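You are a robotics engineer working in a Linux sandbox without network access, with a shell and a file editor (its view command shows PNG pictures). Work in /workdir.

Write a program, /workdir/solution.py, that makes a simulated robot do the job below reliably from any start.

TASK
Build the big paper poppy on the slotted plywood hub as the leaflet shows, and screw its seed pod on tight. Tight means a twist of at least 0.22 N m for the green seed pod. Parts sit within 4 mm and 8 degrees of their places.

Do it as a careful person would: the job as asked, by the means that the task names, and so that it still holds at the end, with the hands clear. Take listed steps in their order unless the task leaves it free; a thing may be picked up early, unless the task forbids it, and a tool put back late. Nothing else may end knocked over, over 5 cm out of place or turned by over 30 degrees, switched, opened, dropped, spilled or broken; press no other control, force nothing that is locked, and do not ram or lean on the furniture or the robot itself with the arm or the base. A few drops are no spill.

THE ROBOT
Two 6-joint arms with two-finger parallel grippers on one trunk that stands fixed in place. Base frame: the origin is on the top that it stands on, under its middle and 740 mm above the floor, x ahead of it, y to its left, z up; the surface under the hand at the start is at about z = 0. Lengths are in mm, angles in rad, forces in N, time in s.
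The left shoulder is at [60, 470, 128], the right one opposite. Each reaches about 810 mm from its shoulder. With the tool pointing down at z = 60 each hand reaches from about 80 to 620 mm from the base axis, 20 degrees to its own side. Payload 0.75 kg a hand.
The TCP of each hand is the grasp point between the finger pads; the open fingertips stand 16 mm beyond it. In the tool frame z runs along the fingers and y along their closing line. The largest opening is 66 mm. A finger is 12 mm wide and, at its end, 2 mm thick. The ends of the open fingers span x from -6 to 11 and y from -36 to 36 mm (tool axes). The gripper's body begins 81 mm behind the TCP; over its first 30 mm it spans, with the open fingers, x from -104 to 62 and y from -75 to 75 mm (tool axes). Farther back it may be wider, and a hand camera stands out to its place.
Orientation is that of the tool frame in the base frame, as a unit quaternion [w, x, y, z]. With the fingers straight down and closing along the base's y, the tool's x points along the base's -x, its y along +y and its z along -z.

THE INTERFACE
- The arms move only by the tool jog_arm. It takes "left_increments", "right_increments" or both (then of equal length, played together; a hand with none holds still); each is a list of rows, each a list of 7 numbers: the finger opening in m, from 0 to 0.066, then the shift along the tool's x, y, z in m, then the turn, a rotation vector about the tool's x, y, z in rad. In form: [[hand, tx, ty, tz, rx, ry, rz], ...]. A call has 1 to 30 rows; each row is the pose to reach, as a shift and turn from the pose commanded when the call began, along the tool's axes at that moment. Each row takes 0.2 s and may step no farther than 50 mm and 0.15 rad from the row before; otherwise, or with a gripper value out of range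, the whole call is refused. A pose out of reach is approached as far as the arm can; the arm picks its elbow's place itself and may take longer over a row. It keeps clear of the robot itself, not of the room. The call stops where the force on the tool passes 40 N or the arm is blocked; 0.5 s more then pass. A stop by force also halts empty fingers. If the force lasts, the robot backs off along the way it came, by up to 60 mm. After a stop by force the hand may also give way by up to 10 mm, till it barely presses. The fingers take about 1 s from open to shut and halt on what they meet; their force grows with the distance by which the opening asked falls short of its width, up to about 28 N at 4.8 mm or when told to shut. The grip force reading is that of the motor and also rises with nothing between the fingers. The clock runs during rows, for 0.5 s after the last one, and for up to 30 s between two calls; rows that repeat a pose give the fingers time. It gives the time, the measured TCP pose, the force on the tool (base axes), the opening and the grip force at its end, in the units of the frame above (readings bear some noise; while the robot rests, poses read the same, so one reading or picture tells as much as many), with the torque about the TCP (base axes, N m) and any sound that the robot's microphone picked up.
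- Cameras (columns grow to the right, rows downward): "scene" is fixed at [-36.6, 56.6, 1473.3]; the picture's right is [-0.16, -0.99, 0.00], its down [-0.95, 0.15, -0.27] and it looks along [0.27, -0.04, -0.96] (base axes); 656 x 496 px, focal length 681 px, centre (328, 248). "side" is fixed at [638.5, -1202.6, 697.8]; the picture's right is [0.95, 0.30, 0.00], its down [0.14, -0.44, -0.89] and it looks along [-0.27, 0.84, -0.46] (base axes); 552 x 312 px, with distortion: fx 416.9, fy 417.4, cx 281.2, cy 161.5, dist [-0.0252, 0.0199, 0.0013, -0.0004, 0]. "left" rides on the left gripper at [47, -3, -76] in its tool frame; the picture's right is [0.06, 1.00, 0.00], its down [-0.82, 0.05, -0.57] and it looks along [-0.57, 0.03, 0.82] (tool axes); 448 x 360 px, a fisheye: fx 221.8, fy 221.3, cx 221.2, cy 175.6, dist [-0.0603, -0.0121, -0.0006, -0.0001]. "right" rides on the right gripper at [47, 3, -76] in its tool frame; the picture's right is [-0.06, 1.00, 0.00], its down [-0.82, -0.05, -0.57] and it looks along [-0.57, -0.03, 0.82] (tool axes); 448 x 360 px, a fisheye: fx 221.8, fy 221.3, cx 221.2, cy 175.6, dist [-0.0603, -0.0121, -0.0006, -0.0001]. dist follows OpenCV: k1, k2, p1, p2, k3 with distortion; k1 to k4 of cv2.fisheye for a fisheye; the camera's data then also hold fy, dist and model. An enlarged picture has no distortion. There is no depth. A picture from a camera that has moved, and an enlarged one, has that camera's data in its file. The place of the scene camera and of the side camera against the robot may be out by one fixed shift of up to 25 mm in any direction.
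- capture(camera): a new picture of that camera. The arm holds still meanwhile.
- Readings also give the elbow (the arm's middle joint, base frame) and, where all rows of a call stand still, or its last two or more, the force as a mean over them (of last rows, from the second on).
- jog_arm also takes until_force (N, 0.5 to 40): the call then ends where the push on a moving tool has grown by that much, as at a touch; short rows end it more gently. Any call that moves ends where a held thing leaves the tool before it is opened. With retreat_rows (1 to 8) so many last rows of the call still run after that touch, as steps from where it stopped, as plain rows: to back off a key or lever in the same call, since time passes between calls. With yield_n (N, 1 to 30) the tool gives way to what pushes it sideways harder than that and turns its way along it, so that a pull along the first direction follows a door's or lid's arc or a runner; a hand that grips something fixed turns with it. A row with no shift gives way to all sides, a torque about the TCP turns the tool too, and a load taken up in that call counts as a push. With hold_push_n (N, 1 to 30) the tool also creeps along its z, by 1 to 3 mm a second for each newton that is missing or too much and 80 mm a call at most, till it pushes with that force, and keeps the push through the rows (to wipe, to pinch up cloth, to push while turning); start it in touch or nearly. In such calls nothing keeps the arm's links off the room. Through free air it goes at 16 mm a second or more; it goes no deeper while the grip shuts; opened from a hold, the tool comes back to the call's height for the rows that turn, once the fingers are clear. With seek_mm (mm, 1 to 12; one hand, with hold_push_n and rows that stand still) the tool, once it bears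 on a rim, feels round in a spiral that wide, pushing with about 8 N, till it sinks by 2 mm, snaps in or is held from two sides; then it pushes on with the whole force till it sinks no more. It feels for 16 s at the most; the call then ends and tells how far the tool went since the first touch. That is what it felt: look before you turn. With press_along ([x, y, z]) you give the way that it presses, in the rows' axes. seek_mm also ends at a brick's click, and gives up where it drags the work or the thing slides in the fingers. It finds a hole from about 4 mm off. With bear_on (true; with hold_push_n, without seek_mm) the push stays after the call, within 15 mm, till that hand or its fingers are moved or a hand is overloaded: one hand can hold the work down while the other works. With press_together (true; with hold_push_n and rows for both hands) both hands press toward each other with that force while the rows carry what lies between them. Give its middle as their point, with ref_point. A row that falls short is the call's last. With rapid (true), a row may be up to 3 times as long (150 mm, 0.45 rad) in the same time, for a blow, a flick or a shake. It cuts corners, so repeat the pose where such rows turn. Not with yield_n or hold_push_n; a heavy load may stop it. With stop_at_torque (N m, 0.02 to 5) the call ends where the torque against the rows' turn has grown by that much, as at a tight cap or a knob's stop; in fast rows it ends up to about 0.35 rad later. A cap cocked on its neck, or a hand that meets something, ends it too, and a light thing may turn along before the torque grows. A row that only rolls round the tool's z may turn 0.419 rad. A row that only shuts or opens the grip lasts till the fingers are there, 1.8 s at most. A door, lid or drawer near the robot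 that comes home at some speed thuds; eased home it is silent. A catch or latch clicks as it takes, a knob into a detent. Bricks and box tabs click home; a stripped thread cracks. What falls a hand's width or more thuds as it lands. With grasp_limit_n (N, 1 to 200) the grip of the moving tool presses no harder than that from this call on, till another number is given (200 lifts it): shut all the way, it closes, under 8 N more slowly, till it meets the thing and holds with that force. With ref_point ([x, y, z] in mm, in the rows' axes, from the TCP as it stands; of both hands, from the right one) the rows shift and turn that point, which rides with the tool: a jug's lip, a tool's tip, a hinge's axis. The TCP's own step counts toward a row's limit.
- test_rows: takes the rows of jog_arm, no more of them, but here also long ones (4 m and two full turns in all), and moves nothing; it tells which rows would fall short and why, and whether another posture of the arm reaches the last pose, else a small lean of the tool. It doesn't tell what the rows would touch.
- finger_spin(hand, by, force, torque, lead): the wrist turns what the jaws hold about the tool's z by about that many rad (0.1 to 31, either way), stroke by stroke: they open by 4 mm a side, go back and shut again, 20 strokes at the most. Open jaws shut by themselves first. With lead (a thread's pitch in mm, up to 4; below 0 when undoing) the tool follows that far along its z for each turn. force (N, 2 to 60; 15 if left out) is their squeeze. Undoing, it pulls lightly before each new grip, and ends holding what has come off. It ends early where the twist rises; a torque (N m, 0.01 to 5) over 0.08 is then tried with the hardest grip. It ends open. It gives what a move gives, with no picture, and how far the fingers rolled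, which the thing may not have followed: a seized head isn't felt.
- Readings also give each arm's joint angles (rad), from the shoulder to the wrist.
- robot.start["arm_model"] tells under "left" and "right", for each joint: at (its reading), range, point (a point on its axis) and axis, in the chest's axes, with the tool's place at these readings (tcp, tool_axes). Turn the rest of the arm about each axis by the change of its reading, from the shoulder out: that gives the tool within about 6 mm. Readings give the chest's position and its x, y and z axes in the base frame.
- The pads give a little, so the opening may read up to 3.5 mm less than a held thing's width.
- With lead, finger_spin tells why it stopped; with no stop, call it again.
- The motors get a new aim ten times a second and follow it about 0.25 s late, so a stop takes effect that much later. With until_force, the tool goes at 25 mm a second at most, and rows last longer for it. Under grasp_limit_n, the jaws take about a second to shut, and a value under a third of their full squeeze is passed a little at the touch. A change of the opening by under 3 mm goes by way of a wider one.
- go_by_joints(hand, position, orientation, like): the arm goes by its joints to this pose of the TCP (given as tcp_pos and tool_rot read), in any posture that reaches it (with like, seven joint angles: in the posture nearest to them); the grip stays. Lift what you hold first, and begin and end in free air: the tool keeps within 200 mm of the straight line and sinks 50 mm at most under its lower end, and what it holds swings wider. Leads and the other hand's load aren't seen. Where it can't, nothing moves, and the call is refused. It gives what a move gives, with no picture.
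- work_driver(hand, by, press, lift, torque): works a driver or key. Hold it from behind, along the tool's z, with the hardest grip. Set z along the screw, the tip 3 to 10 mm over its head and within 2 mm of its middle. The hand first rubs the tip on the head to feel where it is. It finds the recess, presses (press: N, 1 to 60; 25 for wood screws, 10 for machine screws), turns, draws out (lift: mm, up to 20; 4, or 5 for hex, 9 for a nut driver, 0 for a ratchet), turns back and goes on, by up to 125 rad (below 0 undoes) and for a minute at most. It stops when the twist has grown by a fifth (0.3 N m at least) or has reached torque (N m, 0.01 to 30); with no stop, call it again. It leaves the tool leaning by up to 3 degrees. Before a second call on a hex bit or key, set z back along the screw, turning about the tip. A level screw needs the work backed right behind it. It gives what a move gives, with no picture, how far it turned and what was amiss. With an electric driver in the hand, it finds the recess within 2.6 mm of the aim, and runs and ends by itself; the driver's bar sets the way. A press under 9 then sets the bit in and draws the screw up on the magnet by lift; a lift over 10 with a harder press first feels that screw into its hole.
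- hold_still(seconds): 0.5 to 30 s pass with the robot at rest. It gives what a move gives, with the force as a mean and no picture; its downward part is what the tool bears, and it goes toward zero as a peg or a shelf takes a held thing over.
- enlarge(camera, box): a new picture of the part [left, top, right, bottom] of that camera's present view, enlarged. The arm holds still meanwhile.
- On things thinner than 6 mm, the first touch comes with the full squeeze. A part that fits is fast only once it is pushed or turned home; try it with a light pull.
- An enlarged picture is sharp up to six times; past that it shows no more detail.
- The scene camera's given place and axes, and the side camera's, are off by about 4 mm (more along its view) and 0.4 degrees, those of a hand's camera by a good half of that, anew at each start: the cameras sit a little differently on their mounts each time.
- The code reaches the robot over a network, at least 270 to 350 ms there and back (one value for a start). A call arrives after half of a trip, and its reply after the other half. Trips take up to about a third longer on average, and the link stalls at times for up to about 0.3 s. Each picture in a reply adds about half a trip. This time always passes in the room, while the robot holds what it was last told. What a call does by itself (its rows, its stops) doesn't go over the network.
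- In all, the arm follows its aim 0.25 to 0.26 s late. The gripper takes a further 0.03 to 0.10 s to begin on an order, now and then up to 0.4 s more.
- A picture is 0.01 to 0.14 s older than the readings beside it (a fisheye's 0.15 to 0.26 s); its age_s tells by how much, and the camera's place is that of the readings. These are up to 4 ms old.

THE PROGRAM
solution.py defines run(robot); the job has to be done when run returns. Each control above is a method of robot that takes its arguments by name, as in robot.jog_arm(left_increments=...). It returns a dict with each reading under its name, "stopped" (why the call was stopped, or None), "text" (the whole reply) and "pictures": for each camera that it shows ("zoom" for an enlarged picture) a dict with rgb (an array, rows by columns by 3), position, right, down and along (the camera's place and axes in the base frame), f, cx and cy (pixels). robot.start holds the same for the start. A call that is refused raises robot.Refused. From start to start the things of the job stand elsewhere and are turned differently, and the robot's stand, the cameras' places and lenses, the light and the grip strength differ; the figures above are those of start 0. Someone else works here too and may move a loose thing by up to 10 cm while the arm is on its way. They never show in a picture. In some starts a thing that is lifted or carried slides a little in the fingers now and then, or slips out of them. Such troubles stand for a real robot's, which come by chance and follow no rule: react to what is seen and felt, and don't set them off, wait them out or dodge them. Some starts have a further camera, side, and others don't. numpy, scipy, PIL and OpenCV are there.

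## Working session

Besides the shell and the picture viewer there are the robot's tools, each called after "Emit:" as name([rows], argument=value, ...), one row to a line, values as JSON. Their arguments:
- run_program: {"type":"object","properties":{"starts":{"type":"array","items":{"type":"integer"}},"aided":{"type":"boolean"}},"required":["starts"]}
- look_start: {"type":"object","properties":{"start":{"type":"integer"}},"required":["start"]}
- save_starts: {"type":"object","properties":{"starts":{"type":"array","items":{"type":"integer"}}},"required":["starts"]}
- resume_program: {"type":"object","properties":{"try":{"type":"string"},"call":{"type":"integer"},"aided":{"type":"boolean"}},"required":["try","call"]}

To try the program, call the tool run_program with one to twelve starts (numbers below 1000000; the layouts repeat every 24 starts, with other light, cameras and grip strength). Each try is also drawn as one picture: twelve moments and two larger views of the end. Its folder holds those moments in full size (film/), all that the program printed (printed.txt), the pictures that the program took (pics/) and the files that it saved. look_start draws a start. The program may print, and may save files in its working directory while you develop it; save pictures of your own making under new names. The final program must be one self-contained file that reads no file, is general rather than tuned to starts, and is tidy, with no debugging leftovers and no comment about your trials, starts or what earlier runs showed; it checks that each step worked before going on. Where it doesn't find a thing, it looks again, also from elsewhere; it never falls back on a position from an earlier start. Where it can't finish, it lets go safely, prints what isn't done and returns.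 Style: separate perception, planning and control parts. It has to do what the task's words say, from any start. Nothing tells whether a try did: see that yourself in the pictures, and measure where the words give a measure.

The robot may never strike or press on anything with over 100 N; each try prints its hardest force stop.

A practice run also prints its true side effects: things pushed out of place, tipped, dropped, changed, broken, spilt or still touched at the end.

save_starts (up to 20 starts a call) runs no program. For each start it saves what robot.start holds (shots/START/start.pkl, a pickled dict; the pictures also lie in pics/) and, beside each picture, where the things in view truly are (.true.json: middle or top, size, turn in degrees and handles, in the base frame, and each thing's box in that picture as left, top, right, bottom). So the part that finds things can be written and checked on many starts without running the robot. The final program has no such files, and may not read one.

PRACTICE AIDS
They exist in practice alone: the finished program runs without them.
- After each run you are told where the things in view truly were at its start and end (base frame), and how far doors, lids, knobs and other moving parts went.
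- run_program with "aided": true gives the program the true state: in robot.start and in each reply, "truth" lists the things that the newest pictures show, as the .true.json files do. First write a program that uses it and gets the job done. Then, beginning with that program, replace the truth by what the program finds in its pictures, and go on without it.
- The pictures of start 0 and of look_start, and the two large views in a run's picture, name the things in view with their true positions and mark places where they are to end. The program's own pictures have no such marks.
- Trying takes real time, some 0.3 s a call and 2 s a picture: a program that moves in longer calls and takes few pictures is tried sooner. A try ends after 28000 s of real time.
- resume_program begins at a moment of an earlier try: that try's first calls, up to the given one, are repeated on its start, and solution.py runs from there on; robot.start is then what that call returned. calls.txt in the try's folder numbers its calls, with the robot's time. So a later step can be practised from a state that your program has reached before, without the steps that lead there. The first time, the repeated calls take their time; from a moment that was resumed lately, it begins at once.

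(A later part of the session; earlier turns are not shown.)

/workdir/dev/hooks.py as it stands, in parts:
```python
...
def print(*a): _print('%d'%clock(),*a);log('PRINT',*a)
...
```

```bash
cd /workdir/dev; cat src/50_job.py
```

```text
# ======================================================================================
# The job
# ======================================================================================

NAMES = {"large": "large petal", "small": "small petal", "ring": "stamen ring", "pod": "seed pod", "hub": "hub"}

# The heights above its seat at which a part meets the rim, has surely gone in and is home, and the force for that.
Entry = namedtuple("Entry", "rim inside home force")
ENTRIES = {"large": Entry(16.0, 12.5, 2.0, 10), "small": Entry(16.0, 12.5, 2.0, 10),
           "ring": Entry(22.0, 18.5, 2.0, 4), "pod": Entry(10.0, 9.0, 9.0, 4)}


class Builder:
    """Looks, plans one move, makes it and checks it, until the poppy is built."""

    CALIBRATION_VIEWS = ((0.0, 0.5, 120), (1.3, 0.3, 150), (-1.3, 0.15, 110), (2.5, 0.2, 110))  # roll, lean, reach
    LOOKOUTS = ((130, 150), (330, 150), (230, 420), (480, 380), (250, 580), (30, 250))
    HALF_STROKE, POD_OPENING = 2.75, 48.0
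    SEATING_TWIST, FINAL_TWIST = 0.16, 0.28  # N m; the job asks for 0.22

    def __init__(self, robot):
        self.robot, self.rig, self.world = robot, Rig(robot.start), World()
        self.planner, self.eyes = Planner(self.rig, self.world), Eyes(robot, self.rig)
        self.arms = {side: Arm(robot, self.rig, side) for side in SIDES}
        self.calibrated, self.tight = False, False
        self.twist, self.idle_twists = 0.0, [0.1]  # what the pod has borne, and the readings while it ran free
        self.move, self.grip = None, None  # the move under way, and its part's pose in the tool's axes while held

    # ---- getting about

    def travel(self, arm, angles):
        """Take a free route to a posture, with the other arm out of the way."""
        for other in self.arms.values():
            if other is not arm and angles is not PARKED[arm.side]:
                self.park(other)
        load = self.move.part if arm.keeps_hold() else None
        opening = arm.gap if load else max(arm.gap, arm.opening)
        width = arm.gap if load else min(arm.gap, arm.opening)
        arm.follow(self.planner.route(arm.side, arm.angles, angles, width, opening, load, self.grip))

    def hover(self, arm, tool, height=HOVER):
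        opening = arm.gap if arm.keeps_hold() else max(arm.gap, arm.opening)
        self.travel(arm, self.planner.off_foot(arm.side, shift(z=height) @ tool, opening))

    def nearest_arm(self, part):
        return min(self.arms.values(), key=lambda arm: np.linalg.norm(arm.kin.shoulder - part.pose[:3, 3]))

    def park(self, arm):
        if abs(arm.angles[0] - PARKED[arm.side][0]) > 0.1:
            self.travel(arm, PARKED[arm.side])
            arm.resync()

    def go_and_look(self, arm, point, reach, roll=0.0, lean=0.0):
        angles = self.planner.viewpoint(arm.side, point, reach, roll, lean)
        if angles is None:
            raise Setback("there is no clear view")
        arm.opening = WIDE_OPEN
        self.travel(arm, angles)

    # ---- looking

    def scene_view(self):
        for arm in self.arms.values():
            self.park(arm)
        view = self.eyes.whole("scene")
        for arm in self.arms.values():
            for hull in arm_hulls(arm.kin, arm.angles):
                view.cover(hull)
        view.cover(drum(POLE_FOOT, 0, 20))
        return view

    def survey(self):
        """Bring the world up to date from the scene camera, and hunt with the hands' cameras for what it misses."""
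        view = self.scene_view()
        if not self.calibrated:
            self.world.map_fixtures(view)
        self.world.review(view)
        for (x, y), (side, sign) in itertools.product(self.LOOKOUTS, zip(SIDES, (1, -1))):
            if not self.world.missing() or (self.world.hub and not self.calibrated):
                return
            self.go_and_look(self.arms[side], np.array([x, sign * y, 0.0]), 260)
            self.world.review(self.eyes.from_hand(self.arms[side]))
        if self.world.hub is None:
            raise Setback("the hub is nowhere to be seen")

    def calibrate(self):
        """Look at the hub from several sides with each hand, and find the rig's errors from that."""
        world, seen_in_scene = self.world, self.world.hub.pose
        self.rig.sightings = []
        for arm in self.arms.values():
            for roll, lean, reach in self.CALIBRATION_VIEWS:
                top = carry(world.hub.pose, (0, 0, HUB_TOP))
                self.go_and_look(arm, top, reach, roll, lean)
                view = self.eyes.from_hand(arm, top, 110)
                fit = sight_flower(view, world, 60, (0.1, 0.1, 0.1, 10, 10, 15))
                if fit:
                    self.rig.add_sighting(arm.side, view, fit)
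            if sum(sighting[0] == arm.side for sighting in self.rig.sightings) < 3:
                raise Setback("the hub isn't where it was")
            world.hub.pose, misfit = self.rig.calibrate(world.hub.pose)
            if misfit > 8:
                raise Setback("the views of the hub disagree")
        self.rig.scene_shift += world.hub.pose[:3, 3] - seen_in_scene[:3, 3]
        world.map_fixtures(self.scene_view())
        world.loose, self.calibrated = [], True

    def find_flower(self, arm, roll=0.0):
        """Go and take a close look at the flower; gives the view."""
        top = carry(self.world.hub.pose, (0, 0, HUB_TOP))
        self.go_and_look(arm, top, 150, roll)
        view = self.eyes.from_hand(arm, top, 130)
        self.measure_flower(view, 40)
        return view

    def measure_flower(self, view, reach):
        """Update the hub's pose from a view; it is looked for farther afield if it isn't within reach."""
        doubt = (0.004, 0.004, 0.05, 4, 4, 2)
        fit = sight_flower(view, self.world, reach, doubt) or sight_flower(view, self.world, 50, doubt)
        if fit is None:
            raise Setback("the hub isn't where it was")
        self.world.hub.pose = frame(rot_z(heading(fit.pose)), fit.pose[:3, 3])

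    def inspect(self, arm, part, roll=0.0):
        """Take a close look at a part."""
        if part.kind == "hub":
            self.find_flower(arm, roll)
            return
        middle = carry(part.pose, CLOUDS[part.kind].mean(0) * (0.8, 1, 1))
        best = None
        for reach, turn, radius in ((135, 0.0, 110 if part.kind in BLADES else 70), (190, -1.2, 200), (135, 1.2, 110)):
            self.go_and_look(arm, middle, reach, roll + np.copysign(1, roll) * turn)
            fit = sight_loose(self.eyes.from_hand(arm, middle, radius), self.world, part)
            if fit and (best is None or fit.share > best.share):
                best, part.pose = fit, fit.pose
                middle = carry(part.pose, CLOUDS[part.kind].mean(0) * (0.8, 1, 1))
            if best and best.share > 0.75:
                break
        if best is None:
            self.world.forget(part)
            raise Setback(f"a {NAMES[part.kind]} isn't where it was")

    def measure_grip(self, arm):
        """See how the held part sits in the fingers; tells whether it could be made out."""
        kind = self.move.part.kind
        looks = [((35, 0, 30), 75, True), ((4, 0, 14), 42, False)] if kind in BLADES else [((0, 0, 14), 42, True)]
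        for point, radius, roughly in looks:
            view = self.eyes.from_hand(arm, carry(arm.pose @ self.grip, point), radius)
            grip = sight_held(view, kind, self.grip, roughly)
            if grip is None:
                return not roughly
            self.grip = grip
        return True

    # ---- picking up and putting down

    def pick_up(self, arm, part, grasp):
        petal = part.kind in BLADES
        arm.opening = WIDE_OPEN if petal else grasp.opening
        self.hover(arm, part.pose @ grasp.tool)
        if part.kind == "hub":
            self.measure_flower(self.eyes.from_hand(arm, part.pose[:3, 3], 100), 6)
        else:
            view = self.eyes.from_hand(arm, carry(part.pose, (25, 0, 25) if petal else (0, 0, 8)), 70 if petal else 48)
            doubt = (0.04, 0.04, 0.03, 2, 2, 2) if petal else (LEVEL, LEVEL, LEVEL, 2, 2, 1.5)
            fit = refine(view, resting_outline(part.kind, part.pose), part.pose, doubt, 3)
            if fit.share < 0.75:
                anew = sight_loose(view, self.world, part)
                fit = anew if anew and anew.share > fit.share + 0.05 else fit
            change = difference(part.pose, fit.pose) if petal else np.r_[0, 0, 0, fit.pose[:3, 3] - part.pose[:3, 3]]
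            part.pose = fit.pose if petal else frame(part.pose[:3, :3], fit.pose[:3, 3])
            if fit.share < 0.6 or np.linalg.norm(change[:3]) > 12 * DEG or np.linalg.norm(change[3:]) > 15:
                raise Setback(f"the {NAMES[part.kind]} has moved")
        tool, clear = part.pose @ grasp.tool, 18.0
        if part.kind in ("ring", "pod"):
            clear = carry(part.pose, CLOUDS[part.kind])[:, 2].max() + 5 - carry(tool, (PAD_X, 0, FINGER_TIP))[2]
        arm.opening = grasp.opening
        if arm.kin.foot_room(self.rig.angles_for(arm.side, tool), arm.gap) < 25:
            arm.grip(grasp.opening)
        self.come_down(arm, tool, clear, (PAD_X, 0, 12))
        if not arm.seize(grasp.width):
            raise Setback(f"the fingers missed the {NAMES[part.kind]}")
        self.grip = inverse(arm.pose) @ part.pose
        self.grip[1, 3] -= carry(self.grip, carry(grasp.tool, (PAD_X, 0, 12)))[1]
        aside = self.planner.way_out(part)
        if aside.any():
            arm.glide(shift(*aside + 3 * UP) @ arm.pose, 3)
        arm.rise(HOVER, 8)

    def come_down(self, arm, tool, clear, point):
        """Line a point of the tool up at a clear height above a pose, and sink onto that pose."""
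        arm.glide(shift(z=clear + 12) @ tool)
        arm.close_in(shift(z=clear) @ tool, point, 1.1)
        arm.sink(arm.pose[2, 3] - tool[2, 3], 5)
        if arm.pose[2, 3] - tool[2, 3] > 6:
            raise Setback("the fingers have landed on something")

    def let_go(self, arm):
        part, pose = self.move.part, arm.pose @ self.grip
        arm.grip(self.move.grasp.opening)
        part.pose, self.grip = pose, None
        arm.rise(HOVER + 5, 8)

    def put_down(self, arm):
        self.hover(arm, self.move.goal @ inverse(self.grip))
        if self.move.part.kind != "hub" and self.measure_grip(arm) and not self.planner.onward(self.move, self.grip):
            self.move = self.planner.giving_up(self.move, self.grip)
            self.hover(arm, self.move.goal @ inverse(self.grip))
        tool = self.move.goal @ inverse(self.grip)
        arm.glide(shift(z=22) @ tool)
        arm.close_in(shift(z=11) @ tool, (0, 0, 0), 3.0, 2)
        arm.sink(arm.pose[2, 3] - tool[2, 3] + 1.5)
        self.let_go(arm)
        self.move.part.pose = self.move.goal

    def drag(self, arm):
        """Slide a lying petal to the move's goal, under the shut fingertips."""
        part, tool = self.move.part, self.move.part.pose @ self.move.grasp.tool
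        arm.grip(0)
        self.hover(arm, tool)
        self.come_down(arm, shift(z=3) @ tool, 8, (PAD_X, 0, FINGER_TIP))
        arm.slide(self.move.goal[:3, 3] - part.pose[:3, 3])
        arm.rise(HOVER, 8)
        part.pose = self.move.goal

    # ---- fitting

    def seat_pose(self):
        """The held part's pose when it is home; ring and pod keep the turn that was planned."""
        kind, pose = PLACES[self.move.place]
        seat = self.world.hub.pose @ pose
        return seat if kind in BLADES else frame(self.move.goal[:3, :3], seat[:3, 3])

    def offset(self, arm):
        """Where the held part is, seen from its seat."""
        return (inverse(self.seat_pose()) @ arm.pose @ self.grip)[:3, 3]

    def measure_seat(self, arm):
        """Measure the hub past the held part; gives the part's offset from its seat."""
        between = (carry(self.world.hub.pose, (0, 0, HUB_TOP)) + (arm.pose @ self.grip)[:3, 3]) / 2
        view = self.eyes.from_hand(arm, between, 72)
        cover_part(view, self.move.part.kind, view.tool @ self.grip)
        self.measure_flower(view, 3)
        return (inverse(self.seat_pose()) @ view.tool @ self.grip)[:3, 3]

    def approach(self, arm):
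        """Carry the held part to the flower, measure both, and plan anew if either has shifted.

        A peg is measured outward of its slot, where it doesn't merge with the slot's dark mouth.
        """
        kind = self.move.part.kind
        for attempt in range(4):
            tool = self.seat_pose() @ inverse(self.grip)
            self.hover(arm, self.seat_pose() @ shift(x=20 * (kind in BLADES)) @ inverse(self.grip),
                       ENTRIES[kind].rim + 26 + 10 * attempt)
            if not self.measure_grip(arm):
                continue
            self.measure_seat(arm)
            change = difference(tool, self.seat_pose() @ inverse(self.grip))
            if np.linalg.norm(change[:3]) < 4 * DEG and np.linalg.norm(change[3:]) < 6:
                return
            move = self.planner.onward(self.move, self.grip)
            if move is None:
                break
            self.move = move
        raise Setback(f"the {NAMES[kind]} can't be fitted as it sits in the fingers")

    def line_up(self, arm, height):
        """Bring the held part to a height straight above its seat."""
        arm.glide(shift(z=height + 16) @ self.seat_pose() @ inverse(self.grip))
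        for _ in range(3):
            arm.close_in(shift(z=height) @ self.seat_pose() @ inverse(self.grip), self.grip[:3, 3], 0.6)
            if np.linalg.norm(self.measure_seat(arm)[:2]) < 0.8:
                break

    def fit_in(self, arm):
        """Lower the held part into its slot or onto the stud, and press it home."""
        kind = self.move.part.kind
        entry = ENTRIES[kind]
        for _ in range(3):
            self.approach(arm)
            self.line_up(arm, entry.rim + 4)
            arm.sink(self.offset(arm)[2] - entry.rim + 8)
            if self.offset(arm)[2] > entry.inside:
                arm.seek(4, 8)
            if self.offset(arm)[2] <= entry.inside:
                break
            arm.rise(24, 6)
        else:
            raise Setback(f"the {NAMES[kind]} won't go in")
        if kind != "pod":
            with contextlib.suppress(Setback):
                arm.glide(shift(z=-self.offset(arm)[2]) @ arm.pose, 3, learn=False)
                for _ in range(4):
                    before = self.offset(arm)[2]
                    arm.bear_down(entry.force)
                    if before - self.offset(arm)[2] < 0.5 and self.offset(arm)[2] < entry.home:
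                        break
        self.let_go(arm)

    def press_home(self, arm, pose):
        """Press on a peg's head with the shut fingertips."""
        tool = frame(arm.pose[:3, :3], carry(pose, (0, 0, PEG_HEIGHT))) @ shift(-PAD_X, 0, -FINGER_TIP)
        arm.grip(0)
        self.come_down(arm, shift(z=1) @ tool, 6, (PAD_X, 0, FINGER_TIP))
        for _ in range(4):
            arm.bear_down(18)
        arm.rise(HOVER - 10, 8)
        arm.grip(self.move.grasp.opening)

    def confirm(self, arm):
        """See that the part just let go sits in its place, and only then count it as fitted."""
        world, part, place = self.world, self.move.part, self.move.place
        world.fitted.add(place)
        world.loose.remove(part)
        seen, above, middle = None, arm.angles, carry(world.hub.pose @ PLACES[place][1], (0, 0, 20))
        for attempt in range(4):
            with contextlib.suppress(Setback):
                if seen is not None and part.kind in BLADES:
                    self.travel(arm, above)
                    self.press_home(arm, seen)
                elif attempt:
                    self.go_and_look(arm, middle, 130, above[5] + (-1) ** attempt * 0.4 * attempt)
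                seen, view = None, self.eyes.from_hand(arm, middle, 85)
                self.measure_flower(view, 6)
                seen = sight_fitted(view, world, place)
                if seen is not None and is_home(place, inverse(world.hub.pose) @ seen):
                    return
        world.fitted.remove(place)
        if seen is not None:
            world.loose.append(Part(part.kind, seen))
        raise Setback(f"the {NAMES[part.kind]} doesn't sit right")

    def adopt(self, part):
        """Take over a petal that is found standing in a slot."""
        place = self.world.place_of(part)
        goal, grasp = self.world.hub.pose @ PLACES[place][1], GRASPS[part.kind][0]
        side = min(SIDES, key=lambda side: self.planner.strain_at(side, self.planner.space(part), goal @ grasp.tool, grasp))
        self.move = Move(0.0, side, part, grasp, goal, place)
        self.hover(self.arms[side], goal @ grasp.tool, HOVER + 5)
        self.confirm(self.arms[side])
        self.move = None

    # ---- screwing

    def measure_pod(self, arm, height):
        """Measure the flower, and how far the pod stands above its seat."""
        view = self.eyes.from_hand(arm, carry(self.world.hub.pose, (0, 0, 45)), 54)
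        self.measure_flower(view, 6)
        pose = sight_fitted(view, self.world, "pod", height)
        if pose is None:
            raise Setback("the seed pod isn't on the stud")
        return carry(inverse(self.world.hub.pose @ PLACES["pod"][1]), pose[:3, 3])[2]

    def over_pod(self, arm, height):
        """The tool's pose with the pod on its roll axis and the wrist wound back."""
        pod = carry(self.world.hub.pose @ PLACES["pod"][1], (0, 0, height))
        angles = self.rig.angles_for(arm.side, frame(DOWN, pod + (FINGER_TIP + 13) * UP))
        angles[5] = -self.HALF_STROKE
        return self.rig.tool(arm.side, angles)

    def stroke(self, arm, height):
        """Turn the pod on by one stroke, bearing on it so that the hub stays put; tells whether it came to a stop."""
        if not arm.seize(2 * POD_RADIUS - 2):
            raise Setback("the fingers missed the seed pod")
        arm.bear_down(6 if height > POD_TRAVEL - 2 else 12)
        rate = 0.4 if height > 2.6 else 0.1
        stopped = any(arm.roll(self.HALF_STROKE, rate, THREAD_PITCH, stop_at_torque=self.SEATING_TWIST) for _ in range(2))
        self.idle_twists += [abs(arm.moment[2])] * (not stopped)
        arm.relax()
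        return stopped

    def tighten(self, arm):
        """Twist the seated pod, bearing on it harder each time that the hub gives way first."""
        for force in (12, 14, 16, 18, 21, 24):
            arm.bear_down(force)
            arm.roll(0.16, 0.03)
            twist = abs(arm.moment[2]) - np.percentile(self.idle_twists, 75)
            tips = carry(inverse(self.world.hub.pose @ PLACES["pod"][1]), carry(arm.pose, (0, 0, FINGER_TIP)))
            if tips[2] < 2 or not arm.keeps_hold():
                break
            self.twist = max(self.twist, twist)
            if self.twist >= self.FINAL_TWIST:
                break
        arm.relax()

    def screw(self):
        """Turn the pod down stroke by stroke until it is seated and tight."""
        arm = self.nearest_arm(self.world.hub)
        self.twist = 0.0
        self.find_flower(arm)
        arm.opening = self.POD_OPENING
        self.hover(arm, self.over_pod(arm, POD_TRAVEL))
        heights = [self.measure_pod(arm, POD_TRAVEL / 2)]
        self.come_down(arm, self.over_pod(arm, heights[0]), POD_TOP - 4, (0, 0, 8))
        for _ in range(20):
            arm.close_in(self.over_pod(arm, heights[-1]), (0, 0, 8), 0.8, 4)
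            stopped = self.stroke(arm, heights[-1])
            if stopped and heights[-1] < 3 and arm.angles[5] < self.HALF_STROKE - 0.7:
                self.tighten(arm)
            if stopped and heights[-1] >= 3:
                arm.roll(-self.HALF_STROKE - arm.angles[5], 0.3, THREAD_PITCH)
                arm.relax()
            arm.grip(self.POD_OPENING)
            arm.roll(-self.HALF_STROKE - arm.angles[5])
            arm.relax()
            heights.append(self.measure_pod(arm, heights[-1]))
            self.tight = self.twist >= self.FINAL_TWIST and heights[-1] < 2
            if self.tight or (len(heights) > 4 and heights[-1] > POD_TRAVEL - 1.5):
                break
        arm.rise(HOVER + 10, 8)
        if not self.tight and heights[-1] > POD_TRAVEL - 1.5:
            self.world.fitted.remove("pod")
            self.world.loose.append(Part("pod", self.world.hub.pose @ PLACES["pod"][1] @ shift(z=heights[-1])))
        if not self.tight:
            raise Setback("the seed pod won't screw down")

    # ---- the whole

    def make_move(self):
        """Plan a move, look closely at its part, plan again, and carry the move out."""
        inspected = []
        while True:
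            move = self.move = self.planner.next_move()
            if move is None:
                part = next((part for part in self.world.due() if part not in inspected), None)
                if part is None:
                    raise Setback("no arm can get on from here")
                self.inspect(self.nearest_arm(part), part)
            elif move.part in inspected:
                break
            else:
                part = move.part
                self.inspect(self.arms[move.side], part, self.rig.angles_for(move.side, part.pose @ move.grasp.tool)[5])
            inspected.append(part)
            if self.world.place_of(part) is not None:
                self.adopt(part)
                return
        arm = self.arms[self.move.side]
        if self.move.grasp.opening == 0:
            self.drag(arm)
        elif self.move.place is None:
            self.pick_up(arm, self.move.part, self.move.grasp)
            self.put_down(arm)
        else:
            self.pick_up(arm, self.move.part, self.move.grasp)
            self.fit_in(arm)
            self.confirm(arm)
        self.move = None

    def recover(self):
        """After a setback: set down what is still in the hand, and get the hands clear."""
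        move = self.move
        if move is not None:
            self.planner.failures.update([move.part, move.place, (move.side, id(move.grasp))])
        if self.grip is not None:
            arm = self.arms[move.side]
            with contextlib.suppress(Setback):
                if arm.keeps_hold():
                    arm.rise(20, 6)
                    self.move = self.planner.giving_up(move, self.grip)
                    self.put_down(arm)
            if self.grip is not None:
                arm.holding = None
                if arm.gap > 3:
                    arm.touch_down(arm.pose[2, 3] - 25)
                self.world.forget(move.part)
        self.move, self.grip = None, None
        for arm in self.arms.values():
            with contextlib.suppress(Setback):
                if arm.opening == 0:
                    arm.grip(min(arm.gap + 16, WIDE_OPEN))
                if arm.pose[2, 3] < 120:
                    arm.rise(HOVER, 8)

    def step(self):
        self.survey()
        if not self.calibrated:
            self.calibrate()
        elif self.world.open_places():
            self.make_move()
        else:
            self.screw()

    def build(self):
        for arm in self.arms.values():
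            arm.resync()
        self.world.map_fixtures(self.rig.view("scene", self.robot.start["pictures"]["scene"]))
        self.work()

    def work(self):
        setbacks = Counter()  # for each stage of the flower
        for _ in range(80):
            if self.tight or setbacks[len(self.world.fitted)] >= 8:
                break
            try:
                self.step()
            except Setback as setback:
                print(f"Setback: {setback}.")
                setbacks[len(self.world.fitted)] += 1
                self.recover()
        for arm in self.arms.values():
            with contextlib.suppress(Setback):
                self.park(arm)

    def report(self):
        left_out = Counter(NAMES[PLACES[place][0]] for place in self.world.open_places())
        undone = [f"{count} x {name} not fitted" for name, count in left_out.items()]
        undone += ["the seed pod is not screwed tight"] * (not self.tight)
        if undone:
            return "Not done: " + ", ".join(undone) + "."
        return f"The poppy is built, and its seed pod has borne a twist of {self.twist:.2f} N m."


def run(robot):
    builder = Builder(robot)
    builder.build()
    print(builder.report())
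```

```bash
cd /workdir/dev; cat src/40_control.py src/28_world.py; tail -25 hooks.py
```

```text
# ======================================================================================
# Control: the arms and the cameras
# ======================================================================================

class Setback(Exception):
    """A step didn't work out; the job looks again and goes on from there."""


class Arm:
    """Moves one tool along true poses, against the friction and sag of its soft joints.

    A joint stands still while its lag (reading less command) is within band of centre. To move it,
    the command has to lead by band; the arm learns both from each move.
    """

    BAND = np.array([5.0, 13.0, 5.5, 1.5, 2.5, 5.0]) / 1000
    STILL = np.array([0.8, 1.2, 1.2, 1.5, 1.5, 3.0]) / 1000
    STIFFNESS = 255000.0  # N mm for each rad of lag
    ROW_SHIFT, ROW_TURN = 46.0, 0.14

    def __init__(self, robot, rig, side):
        self.robot, self.rig, self.side, self.kin = robot, rig, side, rig.arms[side]
        self.band, self.centre, self.sense = self.BAND.copy(), np.zeros(6), np.zeros(6)
        self.opening, self.holding = WIDE_OPEN, None  # the opening asked for, and the width of what is held
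        self.note(robot.start)
        self.command = self.angles.copy()

    def note(self, reply):
        self.reply = reply
        self.angles = self.rig.read_angles(self.side, reply)
        self.force = np.array(reply[self.side + "_ft_force"], float)
        self.moment = np.array(reply[self.side + "_moment"], float)
        self.gap = float(reply[self.side + "_opening"])

    @property
    def pose(self):
        return self.rig.tool(self.side, self.angles)

    def rows(self, commands):
        back = inverse(self.kin.forward(self.command))
        steps = [back @ self.kin.forward(command) for command in commands]
        return np.array([np.r_[self.opening / 1000, step[:3, 3] / 1000, turn_vector(step)] for step in steps])

    def subdivide(self, commands):
        """Put in further commands wherever two lie more than a row apart."""
        result, last = [], self.command
        for command in commands:
            count = 1
            while not self.fits_rows([last + (command - last) * k / count for k in range(count + 1)]):
                count += 1 + count // 8
            result += [last + (command - last) * k / count for k in range(1, count + 1)]
            last = command
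        return result

    def fits_rows(self, commands):
        poses = [self.kin.forward(command) for command in commands]
        return all(distance(a, b) < self.ROW_SHIFT and np.trace(a[:3, :3].T @ b[:3, :3]) > 1 + 2 * np.cos(self.ROW_TURN)
                   for a, b in zip(poses, poses[1:]))

    def jog(self, rows, **options):
        try:
            self.note(self.robot.jog_arm(**{self.side + "_increments": np.asarray(rows).tolist()}, **options))
        except self.robot.Refused as refusal:
            self.relax()
            raise Setback(f"the {self.side} arm refused a move: {refusal}") from refusal
        short = re.search(r"out of reach[^:]*: row ([\d, ]+)", self.reply["text"])
        if short and int(re.findall(r"\d+", short[1])[-1]) == len(rows):
            self.relax()
            raise Setback(f"the {self.side} arm can't reach there")
        return self.reply["stopped"]

    def keeps_hold(self):
        return self.holding is not None and abs(self.gap - self.holding) < 4

    def send(self, commands, **options):
        """Play joint commands as rows, in as few calls as may be."""
        commands = self.subdivide(commands)
        while commands:
            rows = self.rows(commands[:30])
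            fine = np.linalg.norm(np.diff(rows[:, 4:], axis=0), axis=1) < 0.149
            count = len(rows) if fine.all() else int(fine.argmin()) + 1
            stopped = self.jog(rows[:count], **options)
            if stopped:
                self.relax()
                raise Setback(f"the {self.side} arm stopped: {stopped}")
            self.command, commands = commands[count - 1], commands[count:]
        if self.holding is not None and not self.keeps_hold():
            raise Setback(f"something has slipped in the {self.side} hand")

    def follow(self, targets, learn=True, **options):
        """Lead the joints through the given readings."""
        before, earlier_sense = self.angles, self.sense
        place, commands = before.copy(), []
        for target in targets:
            moves = np.abs(target - place) > self.STILL
            sense = np.sign(target - place) * moves
            place = np.where(moves, target, place)
            commands.append(place - self.centre + sense * self.band)
        self.send(commands, **options)
        if not learn:
            self.sense = np.zeros(6)
            return
        lag = self.angles - self.command
        short = (targets[-1] - self.angles) * sense
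        reverses = (sense * earlier_sense < 0) & (np.abs(targets[-1] - before) < 0.06)
        self.band = np.clip(self.band + 0.2 * short * reverses, 0.6 * self.BAND, 1.6 * self.BAND)
        trust = np.clip(np.abs(targets[-1] - before)[:3].max() / 0.1, 0.4, 1.0)
        found = np.where(sense != 0, lag + sense * self.band, np.clip(self.centre, lag - self.band, lag + self.band))
        self.centre = self.centre + trust * (found - self.centre)
        self.sense = np.where(sense != 0, sense, earlier_sense)

    def glide(self, goal, step=25.0, **options):
        """Move the tool along a straight line, step mm a row."""
        way = difference(self.pose, goal)
        count = int(max(np.linalg.norm(way[3:]) / step, np.linalg.norm(way[:3]) / 0.12)) + 1
        poses = [self.pose @ nudge(way * k / count) for k in range(1, count + 1)]
        self.follow([self.rig.angles_for(self.side, pose) for pose in poses], **options)

    def rise(self, height, step=10.0):
        self.glide(shift(z=height) @ self.pose, step)

    def touch_down(self, depth):
        """Go straight down until the tool or its load meets something, by depth mm at the most."""
        with contextlib.suppress(Setback):
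            self.glide(shift(z=-depth) @ self.pose, 5, learn=False, until_force=6)

    def downward(self, tool):
        """How the readings change for each mm that the tool sinks."""
        return (self.rig.angles_for(self.side, shift(z=-10) @ tool) - self.rig.angles_for(self.side, tool)) / 10

    def close_in(self, goal, point, within, tries=5):
        """Come down onto a pose until a point of the tool is within so many mm sideways of its aim.

        Each try takes the same run-up, so that friction does the same each time and can be allowed for,
        and leaves every joint ready to go on sinking.
        """
        target, down = self.rig.angles_for(self.side, goal), self.downward(goal)
        sense = np.where(down < 0, -1.0, 1.0)
        run_up = 9 * down + 0.005 * sense
        for _ in range(tries):
            aim = target - self.centre + sense * self.band
            start = aim - run_up - 2 * sense * self.band
            self.send([start] * 2 + [aim - run_up * share for share in (0.9, 0.55, 0.25, 0.0)])
            self.centre = self.centre + 0.8 * (self.angles - target)
            miss = carry(goal, point) - carry(self.pose, point)
            if np.linalg.norm(miss[:2]) < within and abs(miss[2]) < 1.5:
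                break
        self.sense = sense

    def sink(self, depth, step=3.0):
        """Go on down from where close_in ended."""
        pose, here = self.pose, self.rig.angles_for(self.side, self.pose)
        count = int(depth / step) + 1
        self.send([self.command + self.rig.angles_for(self.side, shift(z=-depth * k / count) @ pose) - here for k in range(1, count + 1)])

    def levers(self):
        """The torque on each joint, in N mm, for each newton that the tool presses down with."""
        outward = np.array([np.cos(self.angles[0]), np.sin(self.angles[0]), 0])
        shoulder, elbow, wrist = ((self.pose[:3, 3] - joint) @ outward for joint in self.kin.joints_at(self.angles))
        return np.array([0, shoulder, elbow, 0, wrist, 0])

    def bear_down(self, force):
        """Press straight down on what the tool rests on, with about that many newtons."""
        levers = self.levers()
        lead = self.band * np.sign(levers) * (np.abs(levers) > 20) + force * levers / self.STIFFNESS
        self.send([self.angles - self.centre + lead * share for share in (0.5, 0.8, 1.0)])

    def seek(self, width, force):
        """Let the tool feel for a hole below it."""
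        self.jog([[self.opening / 1000] + [0.0] * 6] * 3, hold_push_n=force, seek_mm=width, press_along=(-self.pose[2, :3]).tolist())
        self.relax()

    def slide(self, step):
        """Press lightly on what lies under the shut fingertips, and take it along by a level step."""
        way, count = step @ self.pose[:3, :3] / 1000, int(np.linalg.norm(step) / 5) + 1
        rows = [np.r_[0, way * max(k, 0) / count, 0, 0, 0] for k in range(-8, count + 1)]
        self.jog(rows, hold_push_n=2, press_along=(-self.pose[2, :3]).tolist())
        self.relax()

    def roll(self, angle, rate=0.4, pitch=0.0, **options):
        """Turn about the tool's own z, rate rad a row, following a thread; tells whether the turn was cut short."""
        count, sink = int(abs(angle) / rate) + 1, pitch * angle / (2 * np.pi)
        stopped = self.jog([[self.opening / 1000, 0, 0, sink * share / 1000, 0, 0, angle * share]
                            for share in np.arange(1, count + 1) / count], **options)
        self.command = self.command + self.downward(self.pose) * sink + (0, 0, 0, 0, 0, angle)
        return bool(stopped)

    def grip(self, opening):
        """Open or shut the fingers, with the arm bearing on nothing."""
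        rows = 1 if opening == 0 else 2 + int(abs(opening - self.gap) / 14)
        self.opening, self.holding = float(opening), None
        self.send([self.angles - self.centre] * rows)

    def seize(self, width):
        """Shut the fingers; tells whether they have met something of about that width."""
        self.grip(0)
        self.holding = self.gap if abs(self.gap - width) < 4 else None
        return self.keeps_hold()

    def relax(self):
        """Take the present posture as the command, after the robot has moved or stopped by itself."""
        self.command, self.sense = self.angles - self.centre, np.zeros(6)
        self.resync()

    def resync(self):
        """Tell the robot the command outright, so that both agree on it."""
        pose = self.kin.forward(self.command)
        x, y, z, w = Rotation.from_matrix(pose[:3, :3]).as_quat().tolist()
        try:
            self.note(self.robot.go_by_joints(hand=self.side, position=pose[:3, 3].tolist(), orientation=[w, x, y, z],
                                              like=list(self.reply[self.side + "_joint angles"])))
        except self.robot.Refused:
            self.command = self.angles.copy()


class Eyes:
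    """Takes pictures and turns them into views."""


    def __init__(self, robot, rig):
        self.robot, self.rig = robot, rig

    def whole(self, camera):
        return self.rig.view(camera, self.robot.capture(camera=camera)["pictures"][camera])

    def close_up(self, camera, point, radius, tool=None):
        """A view of the ball of that radius round a point, enlarged if that shows more."""
        lens = self.rig.view(camera, self.robot.start["pictures"][camera])
        if tool is not None:
            lens.pose = tool @ self.rig.mount(camera)
        half = radius * lens.scale(point)
        if half < 0.45 * lens.size.min():
            middle = np.clip(lens.project(point), half, lens.size - half)
            zoom = self.robot.enlarge(camera=camera, box=np.r_[middle - half, middle + half].round(1).tolist())["pictures"]["zoom"]
            if zoom["f"] > lens.focal[0]:
                return self.rig.view(camera, zoom)
        return self.whole(camera)

    def from_hand(self, arm, point=None, radius=None):
        """A view from an arm's camera, enlarged round a point if one is given, with the fingers marked off."""
        view = self.whole(arm.side) if point is None else self.close_up(arm.side, point, radius, arm.pose)
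        for sign in (1, -1):
            view.cover(carry(view.tool, finger_hull(arm.gap, sign)[:8]), margin=1.2)
            carriage = block((-24, arm.gap / 2 + 5, -72), (24, arm.gap / 2 + 45, -42), 12) * (1, sign, 1)
            view.cover(carry(view.tool, carriage), margin=0.5)
        return view


class World:
    """What is known of the table: where things are and how far the flower has got."""

    LOW, HIGH, PITCH = np.array([-120.0, -800.0]), np.array([780.0, 800.0]), 2.0

    def __init__(self):
        self.hub, self.fitted, self.loose = None, set(), []
        self.leaflet, self.boards, self.ground = None, [], None

    def open_places(self, kind=None):
        return [place for place, (belongs, _) in PLACES.items() if place not in self.fitted and kind in (None, belongs)]

    def due(self):
        """The loose parts of the kind that the leaflet asks for next."""
        return [part for part in self.loose if part.kind == PLACES[self.open_places()[0]][0]]

    def place_of(self, part):
        """The open place that a part counted as loose has in fact gone into, if any."""
        for place in self.open_places(part.kind):
            miss = difference(self.hub.pose @ RESTING[place][1], part.pose)
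            if np.linalg.norm(miss[:3]) < 7 * DEG and np.linalg.norm(miss[3:5]) < 4 and miss[5] < 12 and part.kind in BLADES:
                return place
        return None

    def missing(self):
        """The kinds of the things that are still to be found."""
        wanted = Counter(PLACES[place][0] for place in self.open_places()) - Counter(part.kind for part in self.loose)
        return ["hub"] * (self.hub is None) + list(wanted.elements())

    def map_fixtures(self, view):
        """Find the table top, the leaflet and the boards in a view of the whole table."""
        chart = Chart(view, self.LOW, self.HIGH, 0.0, self.PITCH)
        self.ground = cv2.morphologyEx((chart.material == TABLE).astype(np.uint8), cv2.MORPH_OPEN, np.ones((3, 3))) > 0
        coarse = Chart(view, self.LOW, self.HIGH, 0.0, 2 * self.PITCH)
        leaflet = search_leaflet(coarse)
        self.leaflet = leaflet.pose if leaflet.score > 0.3 else None
        self.boards = search_boards(self.table_only(coarse))

    def table_only(self, chart):
        """The chart without the leaflet's drawings and without what lies beyond the table's edges."""
        corners = self.LOW + self.PITCH * cv2.convexHull(cv2.findNonZero(self.ground.astype(np.uint8)))[:, 0]
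        table = [Patch(np.c_[corners, np.zeros(len(corners))], "table", True)]
        chart = chart.without(~chart.region(table, np.eye(4), 5))
        return chart if self.leaflet is None else chart.less([Patch(leaflet_face(), "card", True)], self.leaflet, 8)

    def unexplained(self, chart, save=None):
        """The chart without the leaflet and without all known parts save one."""
        chart = self.table_only(chart)
        for part in [self.hub] * (self.hub is not None) + self.loose:
            if part is not save:
                chart = chart.less(self.figure(part), part.pose)
        return chart

    def figure(self, part):
        return flower_figure(self.fitted) if part.kind == "hub" else FIGURES[part.kind]

    def off_boards(self, chart):
        """The chart without the boards' wood, which looks like the hub's."""
        for board in self.boards:
            chart = chart.without(chart.region(board_figure(board.half), board.pose, 5) & np.isin(chart.material, (PALE, BROWN)))
        return chart

    def review(self, view):
        """Forget what a view belies, and look in it for what is missing."""
        chart = self.table_only(Chart(view, self.LOW, self.HIGH, 10.0, self.PITCH))
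        for part in [self.hub] * (self.hub is not None) + self.loose:
            match = chart.match(self.figure(part), part.pose, 16)
            if match.clash > 0.22:
                self.forget(part)
            elif match.score > 0.5 and distance(match.pose, part.pose) > 12:
                part.pose = match.pose
        if self.hub is None:
            match = search_flower(self.off_boards(self.unexplained(chart)), self.fitted, (330, 0), 420)
            self.hub = Part("hub", match.pose) if match.score > 0.35 else None
        if set(BLADES) & set(self.missing()):
            for kind, match in search_petals(self.unexplained(chart)):
                if kind in self.missing():
                    self.loose.append(Part(kind, self.supported(kind, match.pose)))
        for kind in {"ring", "pod"} & set(self.missing()):
            match = search_round(self.unexplained(chart), kind, (330, 0), 700)
            if match.score > 0.5:
                self.loose.append(Part(kind, match.pose))
        for part in [self.hub] * (self.hub is not None) + self.loose:
            self.ground |= chart.region(self.figure(part), part.pose, 12)
        self.ground |= chart.material == TABLE

    def forget(self, part):
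        if part is self.hub:
            self.hub = None
        elif part in self.loose:
            self.loose.remove(part)

    def supported(self, kind, pose):
        """A petal's rough pose, made upright in a slot or a socket and lying anywhere else."""
        for slot in self.open_places(kind) * (self.hub is not None):
            seat = self.hub.pose @ RESTING[slot][1]
            if distance(seat, pose) < 20 and abs(wrap(heading(pose) - heading(seat))) < 0.15:
                return seat
        for board in self.boards:
            for socket in board.sockets():
                if np.linalg.norm((socket - pose[:3, 3])[:2]) < 22 and abs(wrap(heading(pose) - heading(board.pose), np.pi / 2)) < 0.15:
                    return frame(rot_z(heading(pose)) @ rot_y(SOCKET_PITCH), socket)
        lying = BLADES[kind].lying(heading(pose))
        return shift(*(carry(pose, BLADES[kind].middle) - carry(lying, BLADES[kind].middle))[:2]) @ lying
    try:
        with open('state%04d.pkl'%(robot.n+_N0[0]),'wb') as f: Pk(f).dump((b,robot.start))
    except Exception as e: log('snapshot failed',e)
    for h in holders: h.robot=robot
    log('STEP call',robot.n+_N0[0],'fitted',sorted(map(str,b.world.fitted)))
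def restore(path):
    class Up(pickle.Unpickler):
        def persistent_load(s,n): return globals()[n]
    return Up(open(path,'rb')).load()
_N0=[0]
wrap_method(Builder,'step',None,snapshot)
_print=print
def print(*a): _print('%d'%clock(),*a);log('PRINT',*a)
RESUME='/workdir/runs/031_start16/state0308.pkl'
def run(robot):
    try:
        if RESUME:
            b,start=restore(RESUME);spy=Spy(robot,start);_N0[0]=int(RESUME[-8:-4]);_B[0]=b
            for h in [b,b.eyes,*b.arms.values()]: h.robot=spy
            b.work()
        else:
            b=Builder(Spy(robot));_B[0]=b;b.build()
        print(b.report())
    except Exception:
        print(traceback.format_exc()[-1200:])
```

```bash
cd /workdir/dev; ls; ls ../runs/031_start16 | head -50; ls ../shots/16 ../shots/16/pics; cat study.py; cat lib.py; cat e13.py
```

```text
a_14.py
a_16.py
a_9.py
a_l.py
a_l2.py
a_map.py
a_map2.py
a_map3.py
a_map4.py
a_map5.py
a_map6.py
a_map7.py
a_mask.py
a_near.py
a_near2.py
a_near3.py
a_r.py
a_rt.py
a_st.py
a_wall.py
build.sh
col.py
col2.py
dbg.py
e1.py
e10.py
e11.py
e12.py
e13.py
e2.py
e3.py
e4.py
e5.py
e6.py
e7.py
e8.py
e9.py
ed.py
fit0.py
fit1.py
fit2.py
fit3.py
fit4.py
fit5.py
fit6.py
guard.pkl
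guard2.pkl
hooks.py
lg.sh
lib.py
m.py
maprows.pkl
p1.py
p2.py
p3.py
p4.py
src
study.py
t1.py
t2.py
t_loose.py
truth.pkl
x_base.py
x_kin.py
xlib.py
calls.txt
f001_sight_flower.jpg
f002_sight_flower.jpg
f003_sight_flower.jpg
f004_sight_flower.jpg
f005_sight_flower.jpg
f006_sight_flower.jpg
f007_sight_flower.jpg
f008_sight_flower.jpg
f010_sight_loose.jpg
f011_pick_up.jpg
f012_held.jpg
f014_sight_loose.jpg
f015_pick_up.jpg
f016_held.jpg
f017_sight_flower.jpg
f018_sight_flower.jpg
f020_sight_loose.jpg
f021_sight_loose.jpg
f022_sight_loose.jpg
f023_pick_up.jpg
f024_held.jpg
f025_held.jpg
f026_sight_flower.jpg
f027_held.jpg
f028_held.jpg
f029_sight_flower.jpg
f030_sight_flower.jpg
f031_sight_flower.jpg
f032_sight_flower.jpg
f033_sight_flower.jpg
f034_sight_fitted.jpg
f036_sight_loose.jpg
f037_sight_loose.jpg
f038_sight_loose.jpg
f039_pick_up.jpg
f040_held.jpg
f041_held.jpg
f042_sight_flower.jpg
f043_held.jpg
f044_held.jpg
f045_sight_flower.jpg
f046_sight_flower.jpg
f047_sight_flower.jpg
f048_sight_flower.jpg
f049_sight_flower.jpg
f050_sight_fitted.jpg
f051_sight_flower.jpg
f052_sight_fitted.jpg
f053_sight_flower.jpg
../shots/16:
pics
start.pkl

../shots/16/pics:
000_left.json
000_left.png
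000_left.true.json
000_right.json
000_right.png
000_right.true.json
000_scene.json
000_scene.png
000_scene.true.json
000_side.json
000_side.png
000_side.true.json
exec(open('/workdir/dev/lib.py').read())
import sys
T=pickle.load(open('truth.pkl','rb'))
st=pickle.load(open('/workdir/shots/0/start.pkl','rb'));rig=Rig(st)
def world_of(n):
    w=World()
    for t in T[n]:
        nm=t['name'];p=truth_pose(t)
        if 'hub' in nm: w.hub=Part('hub',p)
        elif 'board' in nm: w.boards.append(Board(p,(t['size'][0]/2,t['size'][1]/2)))
        elif 'petal' in nm: w.loose.append(Part(nm.split()[0],p))
        elif nm=='leaflet': w.leaflet=p@frame(rot_z(np.pi/2))@shift(-82,0,0)
        elif 'ring' in nm or 'pod' in nm: w.loose.append(Part(nm.split()[-1],shift(*p[:3,3])))
    g=np.zeros((800,450),bool);g[60:740,30:420]=True;g[:160,300:]=False;w.ground=g
    if w.leaflet is None: w.leaflet=shift(530,0,0)
    return w
def picture(w,pl):
    im=np.full((330,560,3),255,'u1')
    def dots(pts,col):
        for x,y,z in pts:
            u,v=int(280-y/2.5),int(290-x/2.5)
            if 0<=u<559 and 0<=v<329: im[v:v+2,u:u+2]=col
    dots(fixture_cloud(w),(190,190,190))
    for p in w.loose+[w.hub]: dots(carry(p.pose,pl.cloud(p)),dict(large=(200,0,0),small=(255,150,0),ring=(0,0,0),pod=(0,180,0),hub=(120,80,0))[p.kind])
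    if pl.site is not None: dots(carry(pl.site,flower_cloud(range(8))[::3]),(0,100,255))
    return im
if __name__=='__main__':
  for n in map(int,sys.argv[1:]):
    rs=np.random.RandomState(n);w=world_of(n%24);pl=Planner(rig,w);log=[];tm=[];h0=w.hub.pose[:2,3].copy()
    for k in range(30):
        if not w.open_places(): break
        if n>=24 and k==(n//24*3+n)%9:
            for _ in range(200):
                p=rs.choice(w.loose+[w.hub]);q=shift(*rs.uniform(-75,75,2))@p.pose
                if p.kind in BLADES: q=shift(*q[:2,3])@BLADES[p.kind].lying(heading(q)+rs.uniform(-.5,.5))
                c=carry(q,pl.cloud(p))
                if plan_gap(c,pl.space(p).points)>8 and min(np.linalg.norm(q[:2,3]-a.shoulder[:2]) for a in rig.arms.values())<600 and c[:,0].min()>-40: p.pose=q;log.append('['+p.kind+']');break
        t0=time.time();m=pl.next_move();tm.append(time.time()-t0)
        if k==0: Image.fromarray(picture(w,pl)).save(f'/tmp/pl{n}.png')
        if m is None: log.append('STUCK');Image.fromarray(picture(w,pl)).save(f'/tmp/stuck{n}.png');break
        if m.place is None: m.part.pose=shift(*rs.normal(0,2,2))@m.goal;log.append('%s:%s>(%d,%d)%.1f'%(m.side[0],m.part.kind[0],*m.goal[:2,3],m.cost))
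        else: w.hub.pose=shift(*rs.normal(0,1.5,2))@w.hub.pose@frame(rot_z(rs.normal(0,.015)));w.fitted.add(m.place);w.loose.remove(m.part);log.append(m.side[0].upper()+str(m.place)[0]+('(%.1f)'%m.cost if m.cost>1 else ''))
    print(n,len(log),'t%.0f/%.0f'%(max(tm),sum(tm)),' '.join(log),flush=True)
import glob
for _f in sorted(glob.glob('/workdir/dev/src/*.py'))+['/workdir/dev/dbg.py']:
    exec(compile(open(_f).read(),_f,'exec'))
import json
def restore(path):
    class Up(pickle.Unpickler):
        def persistent_load(s,n): return globals()[n]
    return Up(open(path,'rb')).load()
def load_pic(path):
    p=json.load(open(path[:-4]+'.json'));p['rgb']=np.array(Image.open(path).convert('RGB'));return p

def run(robot):
    b,start=restore(RESUME);spy=Spy(robot,start);_B[0]=b
    for h in [b,b.eyes,*b.arms.values()]: h.robot=spy
    b.survey();arm=b.arms['left']
    part=min(b.world.loose,key=lambda p:np.linalg.norm(p.pose[:2,3]-(85,355)))
    for along,ang,F in ((0.4,20,4),(0.4,20,7),(0.4,130,4),(0.4,-40,5),(0.4,130,7),(0.4,20,5)):
      try:
        b.inspect(arm,part);p0=part.pose.copy();print('at',P(p0))
        bl=BLADES['large'];tool=part.pose@frame(rot_y(-bl.rest_pitch)@DOWN,bl.spine(along))@shift(-PAD_X,0,-FINGER_TIP)
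        arm.grip(0);b.hover(arm,tool);b.come_down(arm,shift(z=2)@tool,8,(PAD_X,0,FINGER_TIP))
        step=rot_z(heading(p0)+ang*DEG)[:,0]*30
        print('  start',ang,F,arm.pose[:3,3],arm.force)
        way,count=step@arm.pose[:3,:3]/1000,15
        rows=[np.r_[0,way*max(k,0)/count,0,0,0] for k in range(-8,count+1)]
        arm.jog(rows,hold_push_n=F,press_along=(-arm.pose[2,:3]).tolist())
        print('  end',arm.pose[:3,3],arm.force,arm.reply['stopped'],[l for l in arm.reply['text'].split('\n') if 'push' in l or 'press' in l])
        arm.relax();arm.rise(HOVER,8)
      except Setback as e: print(e);arm.rise(HOVER,8)
    b.inspect(arm,part);print('at',P(part.pose))
```

```bash
cd /workdir/dev; sed -i "s#^RESUME=.*#RESUME=None#" hooks.py; python3 - <<'E'
from PIL import Image
a=Image.open('/workdir/shots/16/pics/000_scene.png').resize((984,744));b=Image.open('/workdir/shots/14/pics/000_scene.png').resize((984,744))
c=Image.new('RGB',(1968,744));c.paste(a,(0,0));c.paste(b,(984,0));c.save('/workdir/v/out.png')
E
python3 - <<'E'
import pickle
T=pickle.load(open('/workdir/dev/truth.pkl','rb'))
for n in (16,14):
    for t in T[n]: print(n,{k:v for k,v in t.items() if k!='box'})
E
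```

```text
16 {'name': 'slotted plywood hub', 'centre': [141.0, 108.0, 30.0], 'size': [136.0, 136.0, 60.0], 'yaw': 1.0, 'tilt': 0, 'foot_top_z': [0.0, 60.0]}
16 {'name': 'large red petal', 'centre': [204.0, 603.0, 8.0], 'size': [117.0, 142.0, 57.0], 'yaw': 80.0, 'tilt': 22, 'foot_top_z': [-40.0, 57.0]}
16 {'name': 'large red petal', 'centre': [407.0, 490.0, 36.0], 'size': [117.0, 142.0, 57.0], 'yaw': 90.0, 'tilt': 5, 'foot_top_z': [2.0, 70.0]}
16 {'name': 'large red petal', 'centre': [46.0, 305.0, 8.0], 'size': [117.0, 142.0, 57.0], 'yaw': -122.0, 'tilt': 22, 'foot_top_z': [-40.0, 57.0]}
16 {'name': 'large red petal', 'centre': [434.0, 301.0, 21.0], 'size': [117.0, 142.0, 57.0], 'yaw': 159.0, 'tilt': 23, 'foot_top_z': [-40.0, 82.0]}
16 {'name': 'small orange petal', 'centre': [117.0, -158.0, 9.0], 'size': [97.0, 104.0, 89.0], 'yaw': -167.0, 'tilt': 41, 'foot_top_z': [-57.0, 74.0]}
16 {'name': 'small orange petal', 'centre': [473.0, 85.0, 9.0], 'size': [97.0, 104.0, 89.0], 'yaw': 94.0, 'tilt': 41, 'foot_top_z': [-57.0, 74.0]}
16 {'name': 'small orange petal', 'centre': [170.0, -327.0, 9.0], 'size': [97.0, 104.0, 89.0], 'yaw': 12.0, 'tilt': 41, 'foot_top_z': [-57.0, 74.0]}
16 {'name': 'small orange petal', 'centre': [483.0, -290.0, 9.0], 'size': [97.0, 104.0, 89.0], 'yaw': -5.0, 'tilt': 41, 'foot_top_z': [-57.0, 74.0]}
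16 {'name': 'black stamen ring', 'centre': [138.0, -40.0, 6.0], 'size': [58.0, 58.0, 12.0], 'yaw': 103.0, 'tilt': 0, 'foot_top_z': [0.0, 12.0]}
16 {'name': 'green seed pod', 'centre': [307.0, 108.0, 15.0], 'size': [34.0, 34.0, 30.0], 'yaw': -170.0, 'tilt': 0, 'foot_top_z': [0.0, 30.0]}
16 {'name': 'large petal board', 'centre': [321.0, 363.0, 14.0], 'size': [196.0, 222.0, 27.0], 'yaw': -90.0, 'tilt': 0, 'foot_top_z': [0.0, 27.0]}
16 {'name': 'small petal board', 'centre': [304.0, -154.0, 14.0], 'size': [178.0, 188.0, 27.0], 'yaw': -90.0, 'tilt': 0, 'foot_top_z': [0.0, 27.0]}
16 {'name': 'leaflet', 'centre': [667.0, 69.0, 133.0], 'size': [420.0, 193.0, 265.0], 'yaw': -90.0, 'tilt': 0, 'foot_top_z': [0.0, 265.0]}
14 {'name': 'slotted plywood hub', 'centre': [300.0, -50.0, 30.0], 'size': [136.0, 136.0, 60.0], 'yaw': -90.0, 'tilt': 0, 'foot_top_z': [0.0, 60.0]}
14 {'name': 'large red petal', 'centre': [250.0, 394.0, 8.0], 'size': [117.0, 142.0, 57.0], 'yaw': 84.0, 'tilt': 22, 'foot_top_z': [-40.0, 57.0]}
14 {'name': 'large red petal', 'centre': [408.0, 357.0, 8.0], 'size': [117.0, 142.0, 57.0], 'yaw': -1.0, 'tilt': 22, 'foot_top_z': [-40.0, 57.0]}
14 {'name': 'large red petal', 'centre': [217.0, 214.0, 36.0], 'size': [117.0, 142.0, 57.0], 'yaw': 79.0, 'tilt': 5, 'foot_top_z': [2.0, 70.0]}
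14 {'name': 'large red petal', 'centre': [385.0, 180.0, 36.0], 'size': [117.0, 142.0, 57.0], 'yaw': 79.0, 'tilt': 5, 'foot_top_z': [2.0, 70.0]}
14 {'name': 'small orange petal', 'centre': [69.0, -198.0, 9.0], 'size': [97.0, 104.0, 89.0], 'yaw': 24.0, 'tilt': 41, 'foot_top_z': [-57.0, 74.0]}
14 {'name': 'small orange petal', 'centre': [481.0, -63.0, 9.0], 'size': [97.0, 104.0, 89.0], 'yaw': 61.0, 'tilt': 41, 'foot_top_z': [-57.0, 74.0]}
14 {'name': 'small orange petal', 'centre': [213.0, -400.0, 12.0], 'size': [97.0, 104.0, 89.0], 'yaw': -30.0, 'tilt': 46, 'foot_top_z': [-69.0, 93.0]}
14 {'name': 'small orange petal', 'centre': [464.0, -338.0, 9.0], 'size': [97.0, 104.0, 89.0], 'yaw': -23.0, 'tilt': 41, 'foot_top_z': [-57.0, 74.0]}
14 {'name': 'black stamen ring', 'centre': [177.0, -37.0, 6.0], 'size': [58.0, 58.0, 12.0], 'yaw': -10.0, 'tilt': 0, 'foot_top_z': [0.0, 12.0]}
14 {'name': 'green seed pod', 'centre': [410.0, 33.0, 15.0], 'size': [34.0, 34.0, 30.0], 'yaw': 74.0, 'tilt': 0, 'foot_top_z': [0.0, 30.0]}
14 {'name': 'large petal board', 'centre': [305.0, 215.0, 14.0], 'size': [196.0, 222.0, 27.0], 'yaw': -101.0, 'tilt': 0, 'foot_top_z': [0.0, 27.0]}
14 {'name': 'small petal board', 'centre': [304.0, -304.0, 14.0], 'size': [178.0, 188.0, 27.0], 'yaw': -90.0, 'tilt': 0, 'foot_top_z': [0.0, 27.0]}
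14 {'name': 'leaflet', 'centre': [663.0, -78.0, 133.0], 'size': [420.0, 193.0, 265.0], 'yaw': -89.0, 'tilt': 0, 'foot_top_z': [0.0, 265.0]}
```

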